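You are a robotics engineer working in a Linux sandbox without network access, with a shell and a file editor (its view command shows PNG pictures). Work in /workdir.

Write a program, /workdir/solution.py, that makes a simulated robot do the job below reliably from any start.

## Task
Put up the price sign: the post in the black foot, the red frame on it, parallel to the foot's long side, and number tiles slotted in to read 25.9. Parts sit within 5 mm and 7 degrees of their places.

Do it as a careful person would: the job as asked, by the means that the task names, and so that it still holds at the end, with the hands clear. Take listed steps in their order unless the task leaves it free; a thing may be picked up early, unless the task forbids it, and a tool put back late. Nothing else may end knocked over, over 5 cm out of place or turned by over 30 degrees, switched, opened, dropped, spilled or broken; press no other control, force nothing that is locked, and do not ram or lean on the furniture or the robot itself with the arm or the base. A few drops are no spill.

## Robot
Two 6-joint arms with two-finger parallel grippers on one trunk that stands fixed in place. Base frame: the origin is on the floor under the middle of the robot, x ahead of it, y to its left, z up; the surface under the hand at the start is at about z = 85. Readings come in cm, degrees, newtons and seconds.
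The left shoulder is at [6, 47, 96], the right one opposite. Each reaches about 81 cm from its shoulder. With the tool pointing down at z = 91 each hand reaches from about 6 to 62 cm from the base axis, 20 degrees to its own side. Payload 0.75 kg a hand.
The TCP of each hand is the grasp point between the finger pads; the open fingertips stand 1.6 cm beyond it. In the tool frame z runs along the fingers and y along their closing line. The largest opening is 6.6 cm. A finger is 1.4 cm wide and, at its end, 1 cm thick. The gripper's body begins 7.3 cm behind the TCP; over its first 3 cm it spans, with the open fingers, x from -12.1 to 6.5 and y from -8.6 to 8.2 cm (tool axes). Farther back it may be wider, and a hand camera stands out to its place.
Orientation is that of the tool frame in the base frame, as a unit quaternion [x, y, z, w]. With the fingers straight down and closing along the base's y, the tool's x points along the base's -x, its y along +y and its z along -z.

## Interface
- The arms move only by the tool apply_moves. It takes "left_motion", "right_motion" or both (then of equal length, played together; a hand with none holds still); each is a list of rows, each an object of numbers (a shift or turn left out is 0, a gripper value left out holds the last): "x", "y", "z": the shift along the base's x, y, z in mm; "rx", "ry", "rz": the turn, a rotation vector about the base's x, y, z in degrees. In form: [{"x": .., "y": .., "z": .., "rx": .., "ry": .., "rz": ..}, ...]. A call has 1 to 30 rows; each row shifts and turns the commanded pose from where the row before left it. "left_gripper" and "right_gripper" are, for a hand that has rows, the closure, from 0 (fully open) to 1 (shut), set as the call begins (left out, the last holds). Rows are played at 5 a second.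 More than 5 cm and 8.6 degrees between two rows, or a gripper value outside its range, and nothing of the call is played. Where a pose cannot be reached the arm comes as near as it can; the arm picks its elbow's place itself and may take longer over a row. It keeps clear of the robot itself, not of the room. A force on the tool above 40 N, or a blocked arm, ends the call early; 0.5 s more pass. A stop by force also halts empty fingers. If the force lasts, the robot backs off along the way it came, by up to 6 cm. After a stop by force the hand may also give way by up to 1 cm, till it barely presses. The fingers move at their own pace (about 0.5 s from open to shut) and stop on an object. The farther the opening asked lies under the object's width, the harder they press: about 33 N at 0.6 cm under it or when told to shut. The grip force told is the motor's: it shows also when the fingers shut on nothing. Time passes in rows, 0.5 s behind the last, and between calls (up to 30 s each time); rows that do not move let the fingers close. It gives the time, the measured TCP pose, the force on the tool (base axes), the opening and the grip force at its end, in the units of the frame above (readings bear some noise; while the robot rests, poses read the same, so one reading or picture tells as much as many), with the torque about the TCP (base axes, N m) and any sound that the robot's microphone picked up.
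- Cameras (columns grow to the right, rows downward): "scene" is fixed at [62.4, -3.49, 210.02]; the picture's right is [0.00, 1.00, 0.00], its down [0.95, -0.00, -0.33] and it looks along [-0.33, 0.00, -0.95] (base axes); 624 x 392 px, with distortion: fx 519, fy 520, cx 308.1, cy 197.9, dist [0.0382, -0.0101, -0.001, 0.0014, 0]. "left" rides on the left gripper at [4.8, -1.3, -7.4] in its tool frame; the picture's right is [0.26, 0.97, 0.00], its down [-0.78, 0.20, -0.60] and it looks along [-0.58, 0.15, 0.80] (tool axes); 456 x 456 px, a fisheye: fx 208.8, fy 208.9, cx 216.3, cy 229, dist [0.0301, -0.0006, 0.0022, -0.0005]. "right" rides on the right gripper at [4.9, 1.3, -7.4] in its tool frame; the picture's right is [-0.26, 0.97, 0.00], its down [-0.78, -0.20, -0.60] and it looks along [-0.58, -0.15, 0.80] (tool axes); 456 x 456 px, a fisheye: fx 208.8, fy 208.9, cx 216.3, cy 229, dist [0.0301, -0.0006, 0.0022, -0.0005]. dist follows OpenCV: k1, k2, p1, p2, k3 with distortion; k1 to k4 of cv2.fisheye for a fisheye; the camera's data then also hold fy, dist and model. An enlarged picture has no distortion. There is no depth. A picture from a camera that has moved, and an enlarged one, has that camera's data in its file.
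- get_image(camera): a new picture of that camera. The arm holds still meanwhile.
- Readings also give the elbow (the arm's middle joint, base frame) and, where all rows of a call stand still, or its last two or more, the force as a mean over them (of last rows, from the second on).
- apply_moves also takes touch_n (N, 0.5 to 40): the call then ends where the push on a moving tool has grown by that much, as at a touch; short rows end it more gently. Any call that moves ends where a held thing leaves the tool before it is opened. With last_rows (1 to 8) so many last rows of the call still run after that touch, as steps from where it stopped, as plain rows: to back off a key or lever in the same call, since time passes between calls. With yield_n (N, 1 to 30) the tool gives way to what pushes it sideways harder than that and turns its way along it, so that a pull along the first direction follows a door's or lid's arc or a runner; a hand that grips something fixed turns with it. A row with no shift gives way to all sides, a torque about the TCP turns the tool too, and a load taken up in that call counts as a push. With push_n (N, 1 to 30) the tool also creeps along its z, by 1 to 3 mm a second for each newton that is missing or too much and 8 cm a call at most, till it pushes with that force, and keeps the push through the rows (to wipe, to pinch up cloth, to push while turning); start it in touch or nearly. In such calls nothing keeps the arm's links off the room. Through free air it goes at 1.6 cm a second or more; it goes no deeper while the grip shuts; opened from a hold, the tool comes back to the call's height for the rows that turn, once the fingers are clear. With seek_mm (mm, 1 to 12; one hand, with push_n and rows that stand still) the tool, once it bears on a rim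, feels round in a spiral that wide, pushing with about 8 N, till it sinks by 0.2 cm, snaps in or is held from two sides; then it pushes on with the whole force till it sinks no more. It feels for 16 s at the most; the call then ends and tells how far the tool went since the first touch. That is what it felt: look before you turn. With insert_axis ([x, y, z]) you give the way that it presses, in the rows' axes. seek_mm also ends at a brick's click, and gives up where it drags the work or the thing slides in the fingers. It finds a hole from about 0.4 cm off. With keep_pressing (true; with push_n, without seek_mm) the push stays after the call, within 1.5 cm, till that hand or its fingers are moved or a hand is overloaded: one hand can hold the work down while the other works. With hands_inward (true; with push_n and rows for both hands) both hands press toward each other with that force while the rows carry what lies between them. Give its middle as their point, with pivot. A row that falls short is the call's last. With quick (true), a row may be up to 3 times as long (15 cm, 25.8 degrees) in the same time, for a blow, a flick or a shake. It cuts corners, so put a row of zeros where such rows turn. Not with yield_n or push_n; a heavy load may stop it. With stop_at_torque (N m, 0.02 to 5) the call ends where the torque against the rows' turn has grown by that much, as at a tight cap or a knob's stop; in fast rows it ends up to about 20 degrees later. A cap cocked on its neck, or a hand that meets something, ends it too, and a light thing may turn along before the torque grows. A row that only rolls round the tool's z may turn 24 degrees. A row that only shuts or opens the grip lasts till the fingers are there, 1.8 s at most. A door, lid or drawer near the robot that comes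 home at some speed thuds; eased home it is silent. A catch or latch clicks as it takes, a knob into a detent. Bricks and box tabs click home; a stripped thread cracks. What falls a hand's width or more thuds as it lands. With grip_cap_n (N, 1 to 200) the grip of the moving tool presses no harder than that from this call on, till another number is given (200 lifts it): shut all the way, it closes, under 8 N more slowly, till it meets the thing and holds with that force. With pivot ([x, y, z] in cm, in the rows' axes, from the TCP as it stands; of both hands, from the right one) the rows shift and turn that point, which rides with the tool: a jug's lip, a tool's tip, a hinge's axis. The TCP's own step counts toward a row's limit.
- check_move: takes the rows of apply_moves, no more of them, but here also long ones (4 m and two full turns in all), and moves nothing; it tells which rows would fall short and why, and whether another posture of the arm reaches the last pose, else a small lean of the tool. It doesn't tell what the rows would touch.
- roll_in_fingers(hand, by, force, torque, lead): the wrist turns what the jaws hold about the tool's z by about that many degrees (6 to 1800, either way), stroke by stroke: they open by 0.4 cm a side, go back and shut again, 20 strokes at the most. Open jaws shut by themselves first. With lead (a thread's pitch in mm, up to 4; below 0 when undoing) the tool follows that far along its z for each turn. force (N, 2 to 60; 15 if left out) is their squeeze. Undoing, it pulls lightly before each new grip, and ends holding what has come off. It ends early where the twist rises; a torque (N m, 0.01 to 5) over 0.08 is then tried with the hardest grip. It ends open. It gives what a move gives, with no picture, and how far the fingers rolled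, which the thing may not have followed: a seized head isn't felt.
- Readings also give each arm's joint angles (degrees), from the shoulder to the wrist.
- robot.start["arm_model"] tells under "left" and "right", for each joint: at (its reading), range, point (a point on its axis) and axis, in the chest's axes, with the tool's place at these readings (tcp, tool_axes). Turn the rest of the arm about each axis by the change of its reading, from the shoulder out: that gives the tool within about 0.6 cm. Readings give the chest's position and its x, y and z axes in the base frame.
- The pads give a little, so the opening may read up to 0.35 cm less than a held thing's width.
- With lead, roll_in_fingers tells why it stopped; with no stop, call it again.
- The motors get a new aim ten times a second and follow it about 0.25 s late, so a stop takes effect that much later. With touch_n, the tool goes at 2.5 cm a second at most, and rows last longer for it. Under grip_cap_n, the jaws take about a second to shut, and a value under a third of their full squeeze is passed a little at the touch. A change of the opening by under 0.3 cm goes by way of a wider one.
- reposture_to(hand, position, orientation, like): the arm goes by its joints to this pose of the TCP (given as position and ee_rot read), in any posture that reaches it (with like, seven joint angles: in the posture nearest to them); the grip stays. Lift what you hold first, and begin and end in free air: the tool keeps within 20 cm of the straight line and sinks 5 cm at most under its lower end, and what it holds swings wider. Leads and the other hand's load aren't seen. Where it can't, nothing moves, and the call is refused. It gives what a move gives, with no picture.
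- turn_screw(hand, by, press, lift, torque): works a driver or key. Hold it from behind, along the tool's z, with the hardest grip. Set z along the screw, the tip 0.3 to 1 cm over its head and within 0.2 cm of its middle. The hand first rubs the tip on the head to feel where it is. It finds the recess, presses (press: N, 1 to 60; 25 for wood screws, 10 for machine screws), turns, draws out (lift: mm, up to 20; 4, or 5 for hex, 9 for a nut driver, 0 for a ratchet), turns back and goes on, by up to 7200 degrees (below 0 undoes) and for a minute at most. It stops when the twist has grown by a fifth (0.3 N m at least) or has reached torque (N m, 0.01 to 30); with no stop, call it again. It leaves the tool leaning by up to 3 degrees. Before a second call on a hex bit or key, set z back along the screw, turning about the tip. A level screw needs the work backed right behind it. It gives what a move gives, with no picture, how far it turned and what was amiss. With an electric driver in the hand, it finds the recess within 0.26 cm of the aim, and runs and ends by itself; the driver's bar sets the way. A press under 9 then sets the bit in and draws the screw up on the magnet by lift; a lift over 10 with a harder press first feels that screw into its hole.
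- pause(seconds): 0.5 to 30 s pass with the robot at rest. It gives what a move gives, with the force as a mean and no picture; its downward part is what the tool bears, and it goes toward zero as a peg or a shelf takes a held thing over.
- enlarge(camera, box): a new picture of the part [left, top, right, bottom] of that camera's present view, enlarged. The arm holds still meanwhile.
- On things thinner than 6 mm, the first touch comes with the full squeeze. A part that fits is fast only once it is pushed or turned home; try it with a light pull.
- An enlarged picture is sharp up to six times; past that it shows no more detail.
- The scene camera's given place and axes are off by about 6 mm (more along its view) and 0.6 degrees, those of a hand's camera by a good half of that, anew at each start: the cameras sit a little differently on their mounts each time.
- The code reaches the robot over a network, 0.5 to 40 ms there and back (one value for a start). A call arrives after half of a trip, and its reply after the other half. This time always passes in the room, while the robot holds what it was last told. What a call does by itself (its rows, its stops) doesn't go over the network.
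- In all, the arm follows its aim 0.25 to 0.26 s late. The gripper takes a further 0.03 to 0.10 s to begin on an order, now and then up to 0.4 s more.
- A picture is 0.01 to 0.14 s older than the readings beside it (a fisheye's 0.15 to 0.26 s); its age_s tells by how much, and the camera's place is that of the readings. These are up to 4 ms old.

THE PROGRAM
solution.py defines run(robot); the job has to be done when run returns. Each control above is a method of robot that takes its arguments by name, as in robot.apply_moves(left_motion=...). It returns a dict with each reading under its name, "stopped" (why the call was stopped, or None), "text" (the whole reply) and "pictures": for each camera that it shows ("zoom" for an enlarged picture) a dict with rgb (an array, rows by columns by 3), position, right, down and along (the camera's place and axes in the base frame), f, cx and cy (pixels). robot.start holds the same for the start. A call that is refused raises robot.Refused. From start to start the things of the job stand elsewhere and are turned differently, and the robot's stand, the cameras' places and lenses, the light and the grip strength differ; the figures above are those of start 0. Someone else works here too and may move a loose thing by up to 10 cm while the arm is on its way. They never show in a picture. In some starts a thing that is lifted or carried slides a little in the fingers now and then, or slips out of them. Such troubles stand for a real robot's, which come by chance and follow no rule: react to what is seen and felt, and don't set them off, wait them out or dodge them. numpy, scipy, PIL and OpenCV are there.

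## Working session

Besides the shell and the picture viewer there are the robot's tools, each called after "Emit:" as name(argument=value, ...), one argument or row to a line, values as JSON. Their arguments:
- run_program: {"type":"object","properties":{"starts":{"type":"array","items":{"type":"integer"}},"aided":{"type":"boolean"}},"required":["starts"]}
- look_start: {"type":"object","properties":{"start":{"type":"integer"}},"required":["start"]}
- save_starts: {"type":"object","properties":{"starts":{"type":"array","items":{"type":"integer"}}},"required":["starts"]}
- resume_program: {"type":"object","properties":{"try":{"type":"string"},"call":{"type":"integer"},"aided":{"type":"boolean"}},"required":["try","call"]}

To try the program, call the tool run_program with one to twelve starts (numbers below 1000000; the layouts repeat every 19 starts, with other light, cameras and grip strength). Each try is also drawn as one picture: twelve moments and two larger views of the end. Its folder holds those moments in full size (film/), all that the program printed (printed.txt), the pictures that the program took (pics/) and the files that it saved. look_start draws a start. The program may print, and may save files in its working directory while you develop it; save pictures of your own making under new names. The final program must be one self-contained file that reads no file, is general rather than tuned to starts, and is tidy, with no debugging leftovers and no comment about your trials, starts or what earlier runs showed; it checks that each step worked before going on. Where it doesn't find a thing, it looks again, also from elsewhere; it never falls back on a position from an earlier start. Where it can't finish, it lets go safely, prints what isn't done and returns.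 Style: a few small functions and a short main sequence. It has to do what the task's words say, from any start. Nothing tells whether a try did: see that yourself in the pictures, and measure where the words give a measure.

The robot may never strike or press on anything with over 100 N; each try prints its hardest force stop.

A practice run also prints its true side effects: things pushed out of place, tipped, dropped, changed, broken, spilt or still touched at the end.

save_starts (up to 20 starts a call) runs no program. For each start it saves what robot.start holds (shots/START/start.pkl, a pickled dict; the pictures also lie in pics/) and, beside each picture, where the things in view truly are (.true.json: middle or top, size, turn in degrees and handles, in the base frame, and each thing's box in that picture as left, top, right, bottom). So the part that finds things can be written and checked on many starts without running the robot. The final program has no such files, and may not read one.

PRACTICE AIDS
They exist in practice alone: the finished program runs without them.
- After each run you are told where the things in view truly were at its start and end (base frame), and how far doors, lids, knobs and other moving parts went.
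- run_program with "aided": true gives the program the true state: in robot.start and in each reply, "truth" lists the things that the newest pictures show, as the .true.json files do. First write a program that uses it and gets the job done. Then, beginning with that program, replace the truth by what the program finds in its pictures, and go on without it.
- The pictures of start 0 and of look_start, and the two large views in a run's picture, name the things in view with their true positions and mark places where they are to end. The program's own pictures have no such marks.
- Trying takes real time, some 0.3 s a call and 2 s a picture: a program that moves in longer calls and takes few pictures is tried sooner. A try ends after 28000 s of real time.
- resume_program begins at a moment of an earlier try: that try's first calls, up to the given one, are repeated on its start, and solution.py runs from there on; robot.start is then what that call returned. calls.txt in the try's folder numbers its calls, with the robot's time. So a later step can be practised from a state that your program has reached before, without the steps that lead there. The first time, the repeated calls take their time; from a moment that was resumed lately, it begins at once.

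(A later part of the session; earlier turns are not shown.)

Emit:
run_program(
  starts=[100,101,102,103,104,105,106,107,108,109,110,111],
  aided=true,
)

```text
start 100: the program ran to its end; ended at 632 s after 324 calls; force stops 0; side effects: sign is still touched; picture: runs/031_start100/film.png
truly, at the start (base frame, cm): sign foot middle [31.7, -2.5, 86.9], turned 173.0 degrees; sign post middle [38.5, -19.3, 91.1], turned -86.0 degrees; price frame middle [43.1, 3.1, 88.8], turned -91.0 degrees; number two tile middle [37.1, -37.5, 88.9], turned -86.0 degrees; number five tile middle [41.7, -24.7, 88.9], turned -86.0 degrees; number nine tile middle [42.6, -37.1, 88.9], turned -86.0 degrees; number eight tile middle [36.1, -25.1, 88.9], turned -86.0 degrees; number one tile middle [36.6, -31.3, 88.9], turned -86.0 degrees; number four tile middle [42.2, -30.9, 88.9], turned -86.0 degrees; tile holder middle [39.2, -29.1, 86.2], turned -86.0 degrees; power switch middle [52.7, 15.5, 90.0], turned to 10.0 degrees (shut -10.0, open 10.0); clear key middle [57.5, 13.0, 89.9], slid to -0.0 (shut 0.0, open 0.3); print key middle [57.5, 18.0, 89.9], slid to -0.0 (shut 0.0, open 0.3); right-foot cream plush mule middle [67.0, -22.6, 88.8], turned -87.0 degrees; price station middle [66.5, 6.5, 95.7], turned -90.0 degrees
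truly, at the end (base frame, cm): sign foot middle [31.7, -2.5, 86.9], turned 173.0 degrees; sign post middle [31.7, -2.5, 91.7], turned -8.0 degrees; price frame middle [31.7, -2.5, 98.6], turned 171.0 degrees; number two tile middle [20.6, -6.0, 84.8], turned 157.0 degrees; number five tile middle [41.7, -24.7, 88.9], turned -86.0 degrees; number nine tile middle [42.6, -37.0, 88.9], turned -86.0 degrees; number one tile middle [36.6, -31.3, 88.9], turned -86.0 degrees; number four tile middle [42.2, -30.9, 88.9], turned -86.0 degrees; number eight tile middle [36.1, -25.1, 88.9], turned -86.0 degrees; tile holder middle [39.2, -29.1, 86.2], turned -86.0 degrees
truly, parts that move: power switch turns from -10 (shut) to 10 (open) degrees: 10 at the start, 10 to 10 on the way, 10 at the end; clear key slides from 0 (shut) to 3 (open) mm: -0 at the start, -0 to -0 on the way, -0 at the end; print key slides from 0 (shut) to 3 (open) mm: -0 at the start, -0 to -0 on the way, -0 at the end; left bench drawer slides from 0 (shut) to 380 (open) mm: 0 at the start, 0 to 0 on the way, 0 at the end; printer lid turns from 0 (shut) to 105 (open) degrees: -0 at the start, -0 to -0 on the way, -0 at the end
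Setback: the tile does not go in
Setback: the right arm stopped: stopped in row 11 (right hand): the held thing left the tool; the commanded pose is now the measured one
Setback: the fingers missed the tile
Setback: the fingers missed the tile
Setback: the fingers missed the tile
Setback: the fingers missed the tile
too many setbacks

start 101: the program ran to its end; ended at 607 s after 316 calls; force stops 0; side effects: none; picture: runs/031_start101/film.png
truly, at the start (base frame, cm): sign foot middle [38.5, 7.9, 86.9], turned 69.0 degrees; sign post middle [33.9, -8.9, 91.1], turned -57.0 degrees; price frame middle [36.8, 26.4, 88.8], turned 149.0 degrees; number two tile middle [41.4, -25.4, 88.9], turned -57.0 degrees; number five tile middle [39.3, -12.0, 88.9], turned -57.0 degrees; number nine tile middle [46.1, -22.3, 88.9], turned -57.0 degrees; number eight tile middle [34.6, -15.1, 88.9], turned -57.0 degrees; number one tile middle [38.0, -20.3, 88.9], turned -57.0 degrees; number four tile middle [42.7, -17.2, 88.9], turned -57.0 degrees; tile holder middle [39.3, -17.0, 86.2], turned -57.0 degrees; power switch middle [52.7, 30.5, 90.0], turned to 10.0 degrees (shut -10.0, open 10.0); clear key middle [57.5, 28.0, 89.9], slid to -0.0 (shut 0.0, open 0.3); print key middle [57.5, 33.0, 89.9], slid to -0.0 (shut 0.0, open 0.3); price station middle [66.5, 21.5, 95.7], turned -90.0 degrees; left bench drawer middle [42.2, -11.2, 69.1], slid to 0.0 (shut 0.0, open 38.0); right-foot cream plush mule middle [67.0, -7.6, 88.8], turned -87.0 degrees
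truly, at the end (base frame, cm): sign foot middle [31.4, 3.6, 86.9], turned 69.0 degrees; sign post middle [31.4, 3.6, 91.7], turned -21.0 degrees; price frame middle [31.4, 3.5, 98.6], turned -111.0 degrees; number two tile middle [32.5, 6.6, 101.1], turned -111.0 degrees; number five tile middle [31.0, 2.5, 101.1], turned -111.0 degrees; number nine tile middle [29.2, -2.3, 101.1], turned -111.0 degrees; number one tile middle [37.7, -20.4, 88.9], turned -57.0 degrees; power switch middle [52.7, 30.5, 90.0], turned to 10.0 degrees (shut -10.0, open 10.0); number eight tile middle [34.4, -15.3, 88.9], turned -57.0 degrees; number four tile middle [42.4, -17.4, 88.9], turned -56.0 degrees; print key middle [57.5, 33.0, 89.9], slid to -0.0 (shut 0.0, open 0.3); tile holder middle [39.0, -17.3, 86.2], turned -57.0 degrees
truly, parts that move: power switch turns from -10 (shut) to 10 (open) degrees: 10 at the start, 10 to 10 on the way, 10 at the end; clear key slides from 0 (shut) to 3 (open) mm: -0 at the start, -0 to -0 on the way, -0 at the end; print key slides from 0 (shut) to 3 (open) mm: -0 at the start, -0 to -0 on the way, -0 at the end; left bench drawer slides from 0 (shut) to 380 (open) mm: 0 at the start, 0 to 0 on the way, 0 at the end; printer lid turns from 0 (shut) to 105 (open) degrees: -0 at the start, -0 to -0 on the way, -0 at the end
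Setback: the left arm stopped: stopped in row 1 (left hand): the held thing left the tool; the commanded pose is now the measured one

start 102: the program ran to its end; ended at 576 s after 291 calls; force stops 0; side effects: none; picture: runs/031_start102/film.png
truly, at the start (base frame, cm): sign foot middle [31.6, 3.8, 86.9], turned -27.0 degrees; sign post middle [39.9, -17.6, 91.1], turned -97.0 degrees; price frame middle [44.6, -1.8, 88.8], turned -102.0 degrees; number two tile middle [34.9, -35.1, 88.9], turned -97.0 degrees; number five tile middle [42.0, -23.5, 88.9], turned -97.0 degrees; number nine tile middle [40.5, -35.8, 88.9], turned -97.0 degrees; number eight tile middle [36.4, -22.8, 88.9], turned -97.0 degrees; number one tile middle [35.7, -29.0, 88.9], turned -97.0 degrees; number four tile middle [41.2, -29.7, 88.9], turned -97.0 degrees; tile holder middle [38.7, -27.3, 86.2], turned -97.0 degrees; power switch middle [52.7, 15.5, 90.0], turned to 10.0 degrees (shut -10.0, open 10.0); clear key middle [57.5, 13.0, 89.9], slid to -0.0 (shut 0.0, open 0.3); right-foot cream plush mule middle [67.0, -22.6, 88.8], turned -87.0 degrees; print key middle [57.5, 18.0, 89.9], slid to -0.0 (shut 0.0, open 0.3); left-foot cream plush mule middle [67.0, -35.0, 88.7], turned -93.0 degrees; left bench drawer middle [42.2, -26.2, 69.1], slid to 0.0 (shut 0.0, open 38.0)
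truly, at the end (base frame, cm): sign foot middle [33.8, -5.6, 86.9], turned -14.0 degrees; sign post middle [33.8, -5.6, 91.7], turned -15.0 degrees; price frame middle [33.8, -5.6, 98.6], turned 165.0 degrees; number two tile middle [37.0, -6.4, 101.1], turned 165.0 degrees; number five tile middle [32.7, -5.3, 101.1], turned 165.0 degrees; number nine tile middle [27.8, -4.0, 101.1], turned 165.0 degrees; number one tile middle [35.6, -29.0, 88.9], turned -97.0 degrees; number four tile middle [41.2, -29.7, 88.9], turned -97.0 degrees; number eight tile middle [36.4, -22.8, 88.9], turned -97.0 degrees; tile holder middle [38.6, -27.3, 86.2], turned -97.0 degrees
truly, parts that move: power switch turns from -10 (shut) to 10 (open) degrees: 10 at the start, 10 to 10 on the way, 10 at the end; clear key slides from 0 (shut) to 3 (open) mm: -0 at the start, -0 to -0 on the way, -0 at the end; print key slides from 0 (shut) to 3 (open) mm: -0 at the start, -0 to -0 on the way, -0 at the end; left bench drawer slides from 0 (shut) to 380 (open) mm: 0 at the start, 0 to 0 on the way, 0 at the end; printer lid turns from 0 (shut) to 105 (open) degrees: -0 at the start, -0 to -0 on the way, -0 at the end; right bench drawer slides from 0 (shut) to 380 (open) mm: 0 at the start, 0 to 0 on the way, 0 at the end
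Setback: the foot is not where it was

start 103: the program ran to its end; ended at 723 s after 364 calls; force stops 0; side effects: none; picture: runs/031_start103/film.png
truly, at the start (base frame, cm): sign foot middle [45.5, 5.8, 86.9], turned 84.0 degrees; sign post middle [40.4, -9.1, 91.1], turned -87.0 degrees; price frame middle [49.4, 21.9, 88.8], turned 168.0 degrees; number two tile middle [38.4, -27.3, 88.9], turned -87.0 degrees; number five tile middle [43.4, -14.6, 88.9], turned -87.0 degrees; number nine tile middle [44.0, -27.0, 88.9], turned -87.0 degrees; power switch middle [62.7, 30.5, 90.0], turned to 10.0 degrees (shut -10.0, open 10.0); number eight tile middle [37.8, -14.9, 88.9], turned -87.0 degrees; clear key middle [67.5, 28.0, 89.9], slid to -0.0 (shut 0.0, open 0.3); right bench drawer middle [52.2, -58.9, 69.1], slid to 0.0 (shut 0.0, open 38.0)
truly, at the end (base frame, cm): sign foot middle [37.9, 6.7, 86.9], turned 73.0 degrees; sign post middle [37.9, 6.7, 91.7], turned -17.0 degrees; price frame middle [37.9, 6.7, 98.6], turned -107.0 degrees; number two tile middle [38.9, 9.8, 101.1], turned -107.0 degrees; number five tile middle [37.6, 5.6, 101.1], turned -107.0 degrees; number nine tile middle [36.2, 0.7, 101.1], turned -107.0 degrees; number one tile middle [38.2, -21.1, 88.9], turned -87.0 degrees; number four tile middle [43.8, -20.8, 88.9], turned -87.0 degrees; number eight tile middle [37.8, -14.9, 88.9], turned -87.0 degrees; tile holder middle [40.9, -19.0, 86.2], turned -87.0 degrees
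truly, parts that move: power switch turns from -10 (shut) to 10 (open) degrees: 10 at the start, 10 to 10 on the way, 10 at the end; clear key slides from 0 (shut) to 3 (open) mm: -0 at the start, -0 to -0 on the way, -0 at the end; right bench drawer slides from 0 (shut) to 380 (open) mm: 0 at the start, 0 to 0 on the way, 0 at the end; print key slides from 0 (shut) to 3 (open) mm: -0 at the start, -0 to -0 on the way, -0 at the end; left bench drawer slides from 0 (shut) to 380 (open) mm: 0 at the start, 0 to 0 on the way, 0 at the end; printer lid turns from 0 (shut) to 105 (open) degrees: -0 at the start, -0 to -0 on the way, -0 at the end

start 104: the program ran to its end; ended at 520 s after 267 calls; force stops 0; side effects: none; picture: runs/031_start104/film.png
truly, at the start (base frame, cm): sign foot middle [31.6, 8.2, 86.9], turned -79.0 degrees; sign post middle [35.0, -10.7, 91.1], turned -68.0 degrees; price frame middle [44.5, 3.3, 88.8], turned -102.0 degrees; number two tile middle [39.3, -28.4, 88.9], turned -68.0 degrees; number five tile middle [39.7, -14.8, 88.9], turned -68.0 degrees; number nine tile middle [44.4, -26.3, 88.9], turned -68.0 degrees; number eight tile middle [34.6, -16.9, 88.9], turned -68.0 degrees; number one tile middle [36.9, -22.7, 88.9], turned -68.0 degrees; number four tile middle [42.1, -20.5, 88.9], turned -68.0 degrees; tile holder middle [38.7, -19.8, 86.2], turned -68.0 degrees; left bench drawer middle [42.2, -11.2, 69.1], slid to 0.0 (shut 0.0, open 38.0); power switch middle [52.7, 30.5, 90.0], turned to 10.0 degrees (shut -10.0, open 10.0); left-foot cream plush mule middle [67.0, -20.0, 88.7], turned -93.0 degrees; right-foot cream plush mule middle [67.0, -7.6, 88.8], turned -87.0 degrees; clear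 key middle [57.5, 28.0, 89.9], slid to -0.0 (shut 0.0, open 0.3); print key middle [57.5, 33.0, 89.9], slid to -0.0 (shut 0.0, open 0.3)
truly, at the end (base frame, cm): sign foot middle [30.6, 7.9, 86.9], turned -106.0 degrees; sign post middle [30.6, 7.9, 91.7], turned -16.0 degrees; price frame middle [30.6, 7.9, 98.6], turned -106.0 degrees; number two tile middle [31.5, 11.1, 101.1], turned -106.0 degrees; number five tile middle [30.3, 6.8, 101.1], turned -106.0 degrees; number nine tile middle [28.9, 1.9, 101.1], turned -106.0 degrees; number one tile middle [36.9, -22.7, 88.9], turned -67.0 degrees; number eight tile middle [34.5, -17.0, 88.9], turned -67.0 degrees; number four tile middle [42.1, -20.6, 88.9], turned -68.0 degrees; power switch middle [52.7, 30.5, 90.0], turned to 10.0 degrees (shut -10.0, open 10.0); tile holder middle [38.7, -19.8, 86.2], turned -68.0 degrees; print key middle [57.5, 33.0, 89.9], slid to -0.0 (shut 0.0, open 0.3)
truly, parts that move: left bench drawer slides from 0 (shut) to 380 (open) mm: 0 at the start, 0 to 0 on the way, 0 at the end; power switch turns from -10 (shut) to 10 (open) degrees: 10 at the start, 10 to 10 on the way, 10 at the end; clear key slides from 0 (shut) to 3 (open) mm: -0 at the start, -0 to -0 on the way, -0 at the end; print key slides from 0 (shut) to 3 (open) mm: -0 at the start, -0 to -0 on the way, -0 at the end; printer lid turns from 0 (shut) to 105 (open) degrees: -0 at the start, -0 to -0 on the way, -0 at the end; right bench drawer slides from 0 (shut) to 380 (open) mm: 0 at the start, 0 to 0 on the way, 0 at the end

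start 105: the program ran to its end; ended at 612 s after 300 calls; force stops 0; side effects: none; picture: runs/031_start105/film.png
truly, at the start (base frame, cm): sign foot middle [37.7, 1.8, 86.9], turned 145.0 degrees; sign post middle [33.2, -13.4, 91.1], turned -85.0 degrees; price frame middle [37.5, 21.2, 88.8], turned 4.0 degrees; number two tile middle [32.0, -31.5, 88.9], turned -85.0 degrees; number five tile middle [36.4, -18.7, 88.9], turned -85.0 degrees; number nine tile middle [37.5, -31.0, 88.9], turned -85.0 degrees; number eight tile middle [30.9, -19.2, 88.9], turned -85.0 degrees; number one tile middle [31.4, -25.4, 88.9], turned -85.0 degrees; number four tile middle [37.0, -24.9, 88.9], turned -85.0 degrees; tile holder middle [34.0, -23.1, 86.2], turned -85.0 degrees; power switch middle [52.7, 25.5, 90.0], turned to 10.0 degrees (shut -10.0, open 10.0); clear key middle [57.5, 23.0, 89.9], slid to -0.0 (shut 0.0, open 0.3); print key middle [57.5, 28.0, 89.9], slid to -0.0 (shut 0.0, open 0.3); left bench drawer middle [42.2, -16.2, 69.1], slid to 0.0 (shut 0.0, open 38.0); right-foot cream plush mule middle [67.0, -12.6, 88.8], turned -87.0 degrees
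truly, at the end (base frame, cm): sign foot middle [37.5, 2.0, 86.9], turned 80.0 degrees; sign post middle [37.5, 2.0, 91.7], turned -10.0 degrees; price frame middle [37.5, 1.9, 98.6], turned -100.0 degrees; number two tile middle [38.0, 5.2, 101.1], turned -100.0 degrees; number five tile middle [37.2, 0.9, 101.1], turned -100.0 degrees; number nine tile middle [36.4, -4.2, 101.1], turned -100.0 degrees; number one tile middle [31.1, -25.4, 88.9], turned -85.0 degrees; number four tile middle [36.6, -24.9, 88.9], turned -85.0 degrees; number eight tile middle [30.5, -19.2, 88.9], turned -85.0 degrees; tile holder middle [33.6, -23.2, 86.2], turned -85.0 degrees; power switch middle [52.7, 25.5, 90.0], turned to 10.0 degrees (shut -10.0, open 10.0); print key middle [57.5, 28.0, 89.9], slid to -0.0 (shut 0.0, open 0.3)
truly, parts that move: power switch turns from -10 (shut) to 10 (open) degrees: 10 at the start, 10 to 10 on the way, 10 at the end; clear key slides from 0 (shut) to 3 (open) mm: -0 at the start, -0 to -0 on the way, -0 at the end; print key slides from 0 (shut) to 3 (open) mm: -0 at the start, -0 to -0 on the way, -0 at the end; left bench drawer slides from 0 (shut) to 380 (open) mm: 0 at the start, 0 to 0 on the way, 0 at the end; printer lid turns from 0 (shut) to 105 (open) degrees: -0 at the start, -0 to -0 on the way, -0 at the end

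start 106: the program ran to its end; ended at 560 s after 280 calls; force stops 0; side effects: none; picture: runs/031_start106/film.png
truly, at the start (base frame, cm): sign foot middle [45.9, -7.1, 86.9], turned 97.0 degrees; sign post middle [51.8, -23.2, 91.1], turned -106.0 degrees; price frame middle [47.0, 13.7, 88.8], turned 149.0 degrees; number two tile middle [44.0, -39.7, 88.9], turned -106.0 degrees; number five tile middle [52.9, -29.4, 88.9], turned -106.0 degrees; number nine tile middle [49.4, -41.3, 88.9], turned -106.0 degrees; power switch middle [62.7, 15.5, 90.0], turned to 10.0 degrees (shut -10.0, open 10.0); clear key middle [67.5, 13.0, 89.9], slid to -0.0 (shut 0.0, open 0.3); print key middle [67.5, 18.0, 89.9], slid to -0.0 (shut 0.0, open 0.3)
truly, at the end (base frame, cm): sign foot middle [45.9, -7.1, 86.9], turned 97.0 degrees; sign post middle [45.9, -7.1, 91.7], turned -83.0 degrees; price frame middle [45.9, -7.1, 98.6], turned -84.0 degrees; number two tile middle [45.5, -3.8, 101.1], turned -84.0 degrees; number five tile middle [46.0, -8.2, 101.1], turned -84.0 degrees; number nine tile middle [46.6, -13.3, 101.1], turned -84.0 degrees; number one tile middle [45.5, -33.8, 88.9], turned -106.0 degrees; number four tile middle [50.9, -35.3, 88.9], turned -106.0 degrees; number eight tile middle [47.3, -27.8, 88.9], turned -106.0 degrees; tile holder middle [48.8, -32.6, 86.2], turned -106.0 degrees
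truly, parts that move: power switch turns from -10 (shut) to 10 (open) degrees: 10 at the start, 10 to 10 on the way, 10 at the end; clear key slides from 0 (shut) to 3 (open) mm: -0 at the start, -0 to -0 on the way, -0 at the end; print key slides from 0 (shut) to 3 (open) mm: -0 at the start, -0 to -0 on the way, -0 at the end; left bench drawer slides from 0 (shut) to 380 (open) mm: 0 at the start, 0 to 0 on the way, 0 at the end; printer lid turns from 0 (shut) to 105 (open) degrees: -0 at the start, -0 to -0 on the way, -0 at the end; right bench drawer slides from 0 (shut) to 380 (open) mm: 0 at the start, 0 to 0 on the way, 0 at the end

start 107: the program ran to its end; ended at 491 s after 249 calls; force stops 0; side effects: none; picture: runs/031_start107/film.png
truly, at the start (base frame, cm): sign foot middle [41.6, -8.3, 86.9], turned -101.0 degrees; sign post middle [54.0, -26.1, 91.1], turned -96.0 degrees; price frame middle [45.9, 6.0, 88.8], turned -179.0 degrees; number two tile middle [49.5, -43.8, 88.9], turned -96.0 degrees; number five tile middle [56.2, -32.0, 88.9], turned -96.0 degrees; number nine tile middle [55.0, -44.3, 88.9], turned -96.0 degrees; power switch middle [62.7, 10.5, 90.0], turned to 10.0 degrees (shut -10.0, open 10.0); clear key middle [67.5, 8.0, 89.9], slid to -0.0 (shut 0.0, open 0.3); print key middle [67.5, 13.0, 89.9], slid to -0.0 (shut 0.0, open 0.3); number eight tile middle [50.7, -31.4, 88.9], turned -96.0 degrees
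truly, at the end (base frame, cm): sign foot middle [41.6, -8.3, 86.9], turned -101.0 degrees; sign post middle [41.6, -8.3, 91.7], turned -11.0 degrees; price frame middle [41.6, -8.3, 98.6], turned -101.0 degrees; number two tile middle [42.2, -5.1, 101.1], turned -101.0 degrees; number five tile middle [41.4, -9.5, 101.1], turned -101.0 degrees; number nine tile middle [40.4, -14.5, 101.1], turned -101.0 degrees; number one tile middle [50.0, -37.6, 88.9], turned -95.0 degrees; number eight tile middle [50.6, -31.4, 88.9], turned -96.0 degrees; number four tile middle [55.6, -38.1, 88.9], turned -95.0 degrees; tile holder middle [53.0, -35.9, 86.2], turned -95.0 degrees
truly, parts that move: power switch turns from -10 (shut) to 10 (open) degrees: 10 at the start, 10 to 10 on the way, 10 at the end; clear key slides from 0 (shut) to 3 (open) mm: -0 at the start, -0 to -0 on the way, -0 at the end; print key slides from 0 (shut) to 3 (open) mm: -0 at the start, -0 to -0 on the way, -0 at the end; left bench drawer slides from 0 (shut) to 380 (open) mm: 0 at the start, 0 to 0 on the way, 0 at the end; printer lid turns from 0 (shut) to 105 (open) degrees: -0 at the start, -0 to -0 on the way, -0 at the end; right bench drawer slides from 0 (shut) to 380 (open) mm: 0 at the start, 0 to 0 on the way, 0 at the end

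start 108: the program ran to its end; ended at 542 s after 276 calls; force stops 0; side effects: none; picture: runs/031_start108/film.png
truly, at the start (base frame, cm): sign foot middle [38.1, 4.7, 86.9], turned 170.0 degrees; sign post middle [35.8, -6.5, 91.1], turned -78.0 degrees; price frame middle [36.6, 22.1, 88.8], turned -45.0 degrees; number two tile middle [36.9, -24.6, 88.9], turned -78.0 degrees; number five tile middle [39.7, -11.3, 88.9], turned -78.0 degrees; number nine tile middle [42.4, -23.5, 88.9], turned -78.0 degrees; number eight tile middle [34.3, -12.5, 88.9], turned -78.0 degrees; number one tile middle [35.6, -18.6, 88.9], turned -78.0 degrees; number four tile middle [41.1, -17.4, 88.9], turned -78.0 degrees; tile holder middle [37.9, -16.0, 86.2], turned -78.0 degrees; power switch middle [52.7, 30.5, 90.0], turned to 10.0 degrees (shut -10.0, open 10.0); clear key middle [57.5, 28.0, 89.9], slid to -0.0 (shut 0.0, open 0.3); print key middle [57.5, 33.0, 89.9], slid to -0.0 (shut 0.0, open 0.3); left bench drawer middle [42.2, -11.2, 69.1], slid to 0.0 (shut 0.0, open 38.0); right-foot cream plush mule middle [67.0, -7.6, 88.8], turned -87.0 degrees; price station middle [66.5, 21.5, 95.7], turned -90.0 degrees
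truly, at the end (base frame, cm): sign foot middle [33.9, 5.0, 86.9], turned -125.0 degrees; sign post middle [33.9, 4.9, 91.7], turned -35.0 degrees; price frame middle [33.9, 4.9, 98.6], turned -125.0 degrees; number two tile middle [35.7, 7.6, 101.1], turned -125.0 degrees; number five tile middle [33.2, 4.0, 101.1], turned -125.0 degrees; number nine tile middle [30.3, -0.2, 101.1], turned -125.0 degrees; power switch middle [52.7, 30.5, 90.0], turned to 10.0 degrees (shut -10.0, open 10.0); number one tile middle [35.6, -18.6, 88.9], turned -78.0 degrees; print key middle [57.5, 33.0, 89.9], slid to -0.0 (shut 0.0, open 0.3); number four tile middle [41.0, -17.4, 88.9], turned -78.0 degrees
truly, parts that move: power switch turns from -10 (shut) to 10 (open) degrees: 10 at the start, 10 to 10 on the way, 10 at the end; clear key slides from 0 (shut) to 3 (open) mm: -0 at the start, -0 to -0 on the way, -0 at the end; print key slides from 0 (shut) to 3 (open) mm: -0 at the start, -0 to -0 on the way, -0 at the end; left bench drawer slides from 0 (shut) to 380 (open) mm: 0 at the start, 0 to 0 on the way, 0 at the end; printer lid turns from 0 (shut) to 105 (open) degrees: -0 at the start, -0 to -0 on the way, -0 at the end

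start 109: the program ran to its end; ended at 597 s after 292 calls; force stops 0; side effects: none; picture: runs/031_start109/film.png
truly, at the start (base frame, cm): sign foot middle [49.1, 10.0, 86.9], turned 154.0 degrees; sign post middle [47.4, -5.3, 91.1], turned -105.0 degrees; price frame middle [37.6, 11.6, 88.8], turned 86.0 degrees; number two tile middle [39.9, -21.9, 88.9], turned -105.0 degrees; number five tile middle [48.6, -11.4, 88.9], turned -105.0 degrees; number nine tile middle [45.3, -23.4, 88.9], turned -105.0 degrees; number eight tile middle [43.2, -9.9, 88.9], turned -105.0 degrees; number one tile middle [41.6, -15.9, 88.9], turned -105.0 degrees; power switch middle [62.7, 30.5, 90.0], turned to 10.0 degrees (shut -10.0, open 10.0); tile holder middle [44.8, -14.7, 86.2], turned -105.0 degrees; number four tile middle [47.0, -17.4, 88.9], turned -105.0 degrees; right bench drawer middle [52.2, -58.9, 69.1], slid to 0.0 (shut 0.0, open 38.0); clear key middle [67.5, 28.0, 89.9], slid to -0.0 (shut 0.0, open 0.3); print key middle [67.5, 33.0, 89.9], slid to -0.0 (shut 0.0, open 0.3)
truly, at the end (base frame, cm): sign foot middle [39.1, 3.9, 86.9], turned 69.0 degrees; sign post middle [39.1, 3.9, 91.7], turned -110.0 degrees; price frame middle [39.1, 3.9, 98.6], turned -110.0 degrees; number two tile middle [40.2, 7.0, 101.1], turned -111.0 degrees; number five tile middle [38.7, 2.9, 101.1], turned -110.0 degrees; number nine tile middle [36.9, -2.0, 101.1], turned -110.0 degrees; number one tile middle [41.5, -15.9, 88.9], turned -105.0 degrees
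truly, parts that move: power switch turns from -10 (shut) to 10 (open) degrees: 10 at the start, 10 to 10 on the way, 10 at the end; right bench drawer slides from 0 (shut) to 380 (open) mm: 0 at the start, 0 to 0 on the way, 0 at the end; clear key slides from 0 (shut) to 3 (open) mm: -0 at the start, -0 to -0 on the way, -0 at the end; print key slides from 0 (shut) to 3 (open) mm: -0 at the start, -0 to -0 on the way, -0 at the end; left bench drawer slides from 0 (shut) to 380 (open) mm: 0 at the start, 0 to 0 on the way, 0 at the end; printer lid turns from 0 (shut) to 105 (open) degrees: -0 at the start, -0 to -0 on the way, -0 at the end

start 110: the program ran to its end; ended at 543 s after 270 calls; force stops 0; side effects: none; picture: runs/031_start110/film.png
truly, at the start (base frame, cm): sign foot middle [43.4, 0.4, 86.9], turned 164.0 degrees; sign post middle [41.4, -12.3, 91.1], turned -82.0 degrees; price frame middle [46.0, 18.8, 88.8], turned -122.0 degrees; number two tile middle [41.1, -30.5, 88.9], turned -82.0 degrees; number five tile middle [44.9, -17.5, 88.9], turned -82.0 degrees; number nine tile middle [46.7, -29.7, 88.9], turned -82.0 degrees; power switch middle [62.7, 25.5, 90.0], turned to 10.0 degrees (shut -10.0, open 10.0); number eight tile middle [39.4, -18.3, 88.9], turned -82.0 degrees; clear key middle [67.5, 23.0, 89.9], slid to -0.0 (shut 0.0, open 0.3); print key middle [67.5, 28.0, 89.9], slid to -0.0 (shut 0.0, open 0.3); right bench drawer middle [52.2, -63.9, 69.1], slid to 0.0 (shut 0.0, open 38.0); number one tile middle [40.3, -24.4, 88.9], turned -82.0 degrees; tile holder middle [42.7, -22.0, 86.2], turned -82.0 degrees; number four tile middle [45.8, -23.6, 88.9], turned -82.0 degrees
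truly, at the end (base frame, cm): sign foot middle [43.4, -3.6, 86.9], turned -170.0 degrees; sign post middle [43.4, -3.6, 91.7], turned -80.0 degrees; price frame middle [43.4, -3.7, 98.6], turned -170.0 degrees; number two tile middle [46.6, -3.1, 101.1], turned -170.0 degrees; number five tile middle [42.3, -3.9, 101.1], turned -170.0 degrees; number nine tile middle [37.3, -4.8, 101.1], turned -170.0 degrees; number one tile middle [40.2, -24.4, 88.9], turned -82.0 degrees; number four tile middle [45.7, -23.6, 88.9], turned -82.0 degrees; number eight tile middle [39.3, -18.3, 88.9], turned -82.0 degrees; tile holder middle [42.7, -22.0, 86.2], turned -82.0 degrees
truly, parts that move: power switch turns from -10 (shut) to 10 (open) degrees: 10 at the start, 10 to 10 on the way, 10 at the end; clear key slides from 0 (shut) to 3 (open) mm: -0 at the start, -0 to -0 on the way, -0 at the end; print key slides from 0 (shut) to 3 (open) mm: -0 at the start, -0 to -0 on the way, -0 at the end; right bench drawer slides from 0 (shut) to 380 (open) mm: 0 at the start, 0 to 0 on the way, 0 at the end; left bench drawer slides from 0 (shut) to 380 (open) mm: 0 at the start, 0 to 0 on the way, 0 at the end

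start 111: the program ran to its end; ended at 628 s after 300 calls; force stops 0; side effects: none; picture: runs/031_start111/film.png
truly, at the start (base frame, cm): sign foot middle [49.9, 0.4, 86.9], turned 33.0 degrees; sign post middle [48.8, -17.3, 91.1], turned -98.0 degrees; price frame middle [48.9, 20.1, 88.8], turned 24.0 degrees; number two tile middle [43.4, -34.7, 88.9], turned -98.0 degrees; number five tile middle [50.8, -23.3, 88.9], turned -98.0 degrees; number nine tile middle [48.9, -35.5, 88.9], turned -98.0 degrees; power switch middle [62.7, 20.5, 90.0], turned to 10.0 degrees (shut -10.0, open 10.0); clear key middle [67.5, 18.0, 89.9], slid to -0.0 (shut 0.0, open 0.3); print key middle [67.5, 23.0, 89.9], slid to -0.0 (shut 0.0, open 0.3); number eight tile middle [45.2, -22.4, 88.9], turned -98.0 degrees
truly, at the end (base frame, cm): sign foot middle [43.3, -4.0, 86.9], turned 78.0 degrees; sign post middle [43.3, -4.0, 91.7], turned -12.0 degrees; price frame middle [43.2, -4.0, 98.6], turned -102.0 degrees; number two tile middle [44.0, -0.8, 101.1], turned -102.0 degrees; number five tile middle [43.0, -5.1, 101.1], turned -102.0 degrees; number nine tile middle [41.9, -10.1, 101.1], turned -102.0 degrees; number one tile middle [44.3, -28.6, 88.9], turned -98.0 degrees; number four tile middle [49.9, -29.4, 88.9], turned -98.0 degrees; number eight tile middle [45.2, -22.4, 88.9], turned -98.0 degrees; tile holder middle [47.4, -27.0, 86.2], turned -98.0 degrees
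truly, parts that move: power switch turns from -10 (shut) to 10 (open) degrees: 10 at the start, 10 to 10 on the way, 10 at the end; clear key slides from 0 (shut) to 3 (open) mm: -0 at the start, -0 to -0 on the way, -0 at the end; print key slides from 0 (shut) to 3 (open) mm: -0 at the start, -0 to -0 on the way, -0 at the end; left bench drawer slides from 0 (shut) to 380 (open) mm: 0 at the start, 0 to 0 on the way, 0 at the end; printer lid turns from 0 (shut) to 105 (open) degrees: -0 at the start, -0 to -0 on the way, -0 at the end; right bench drawer slides from 0 (shut) to 380 (open) mm: 0 at the start, 0 to 0 on the way, 0 at the end
Setback: the foot is not where it was
```

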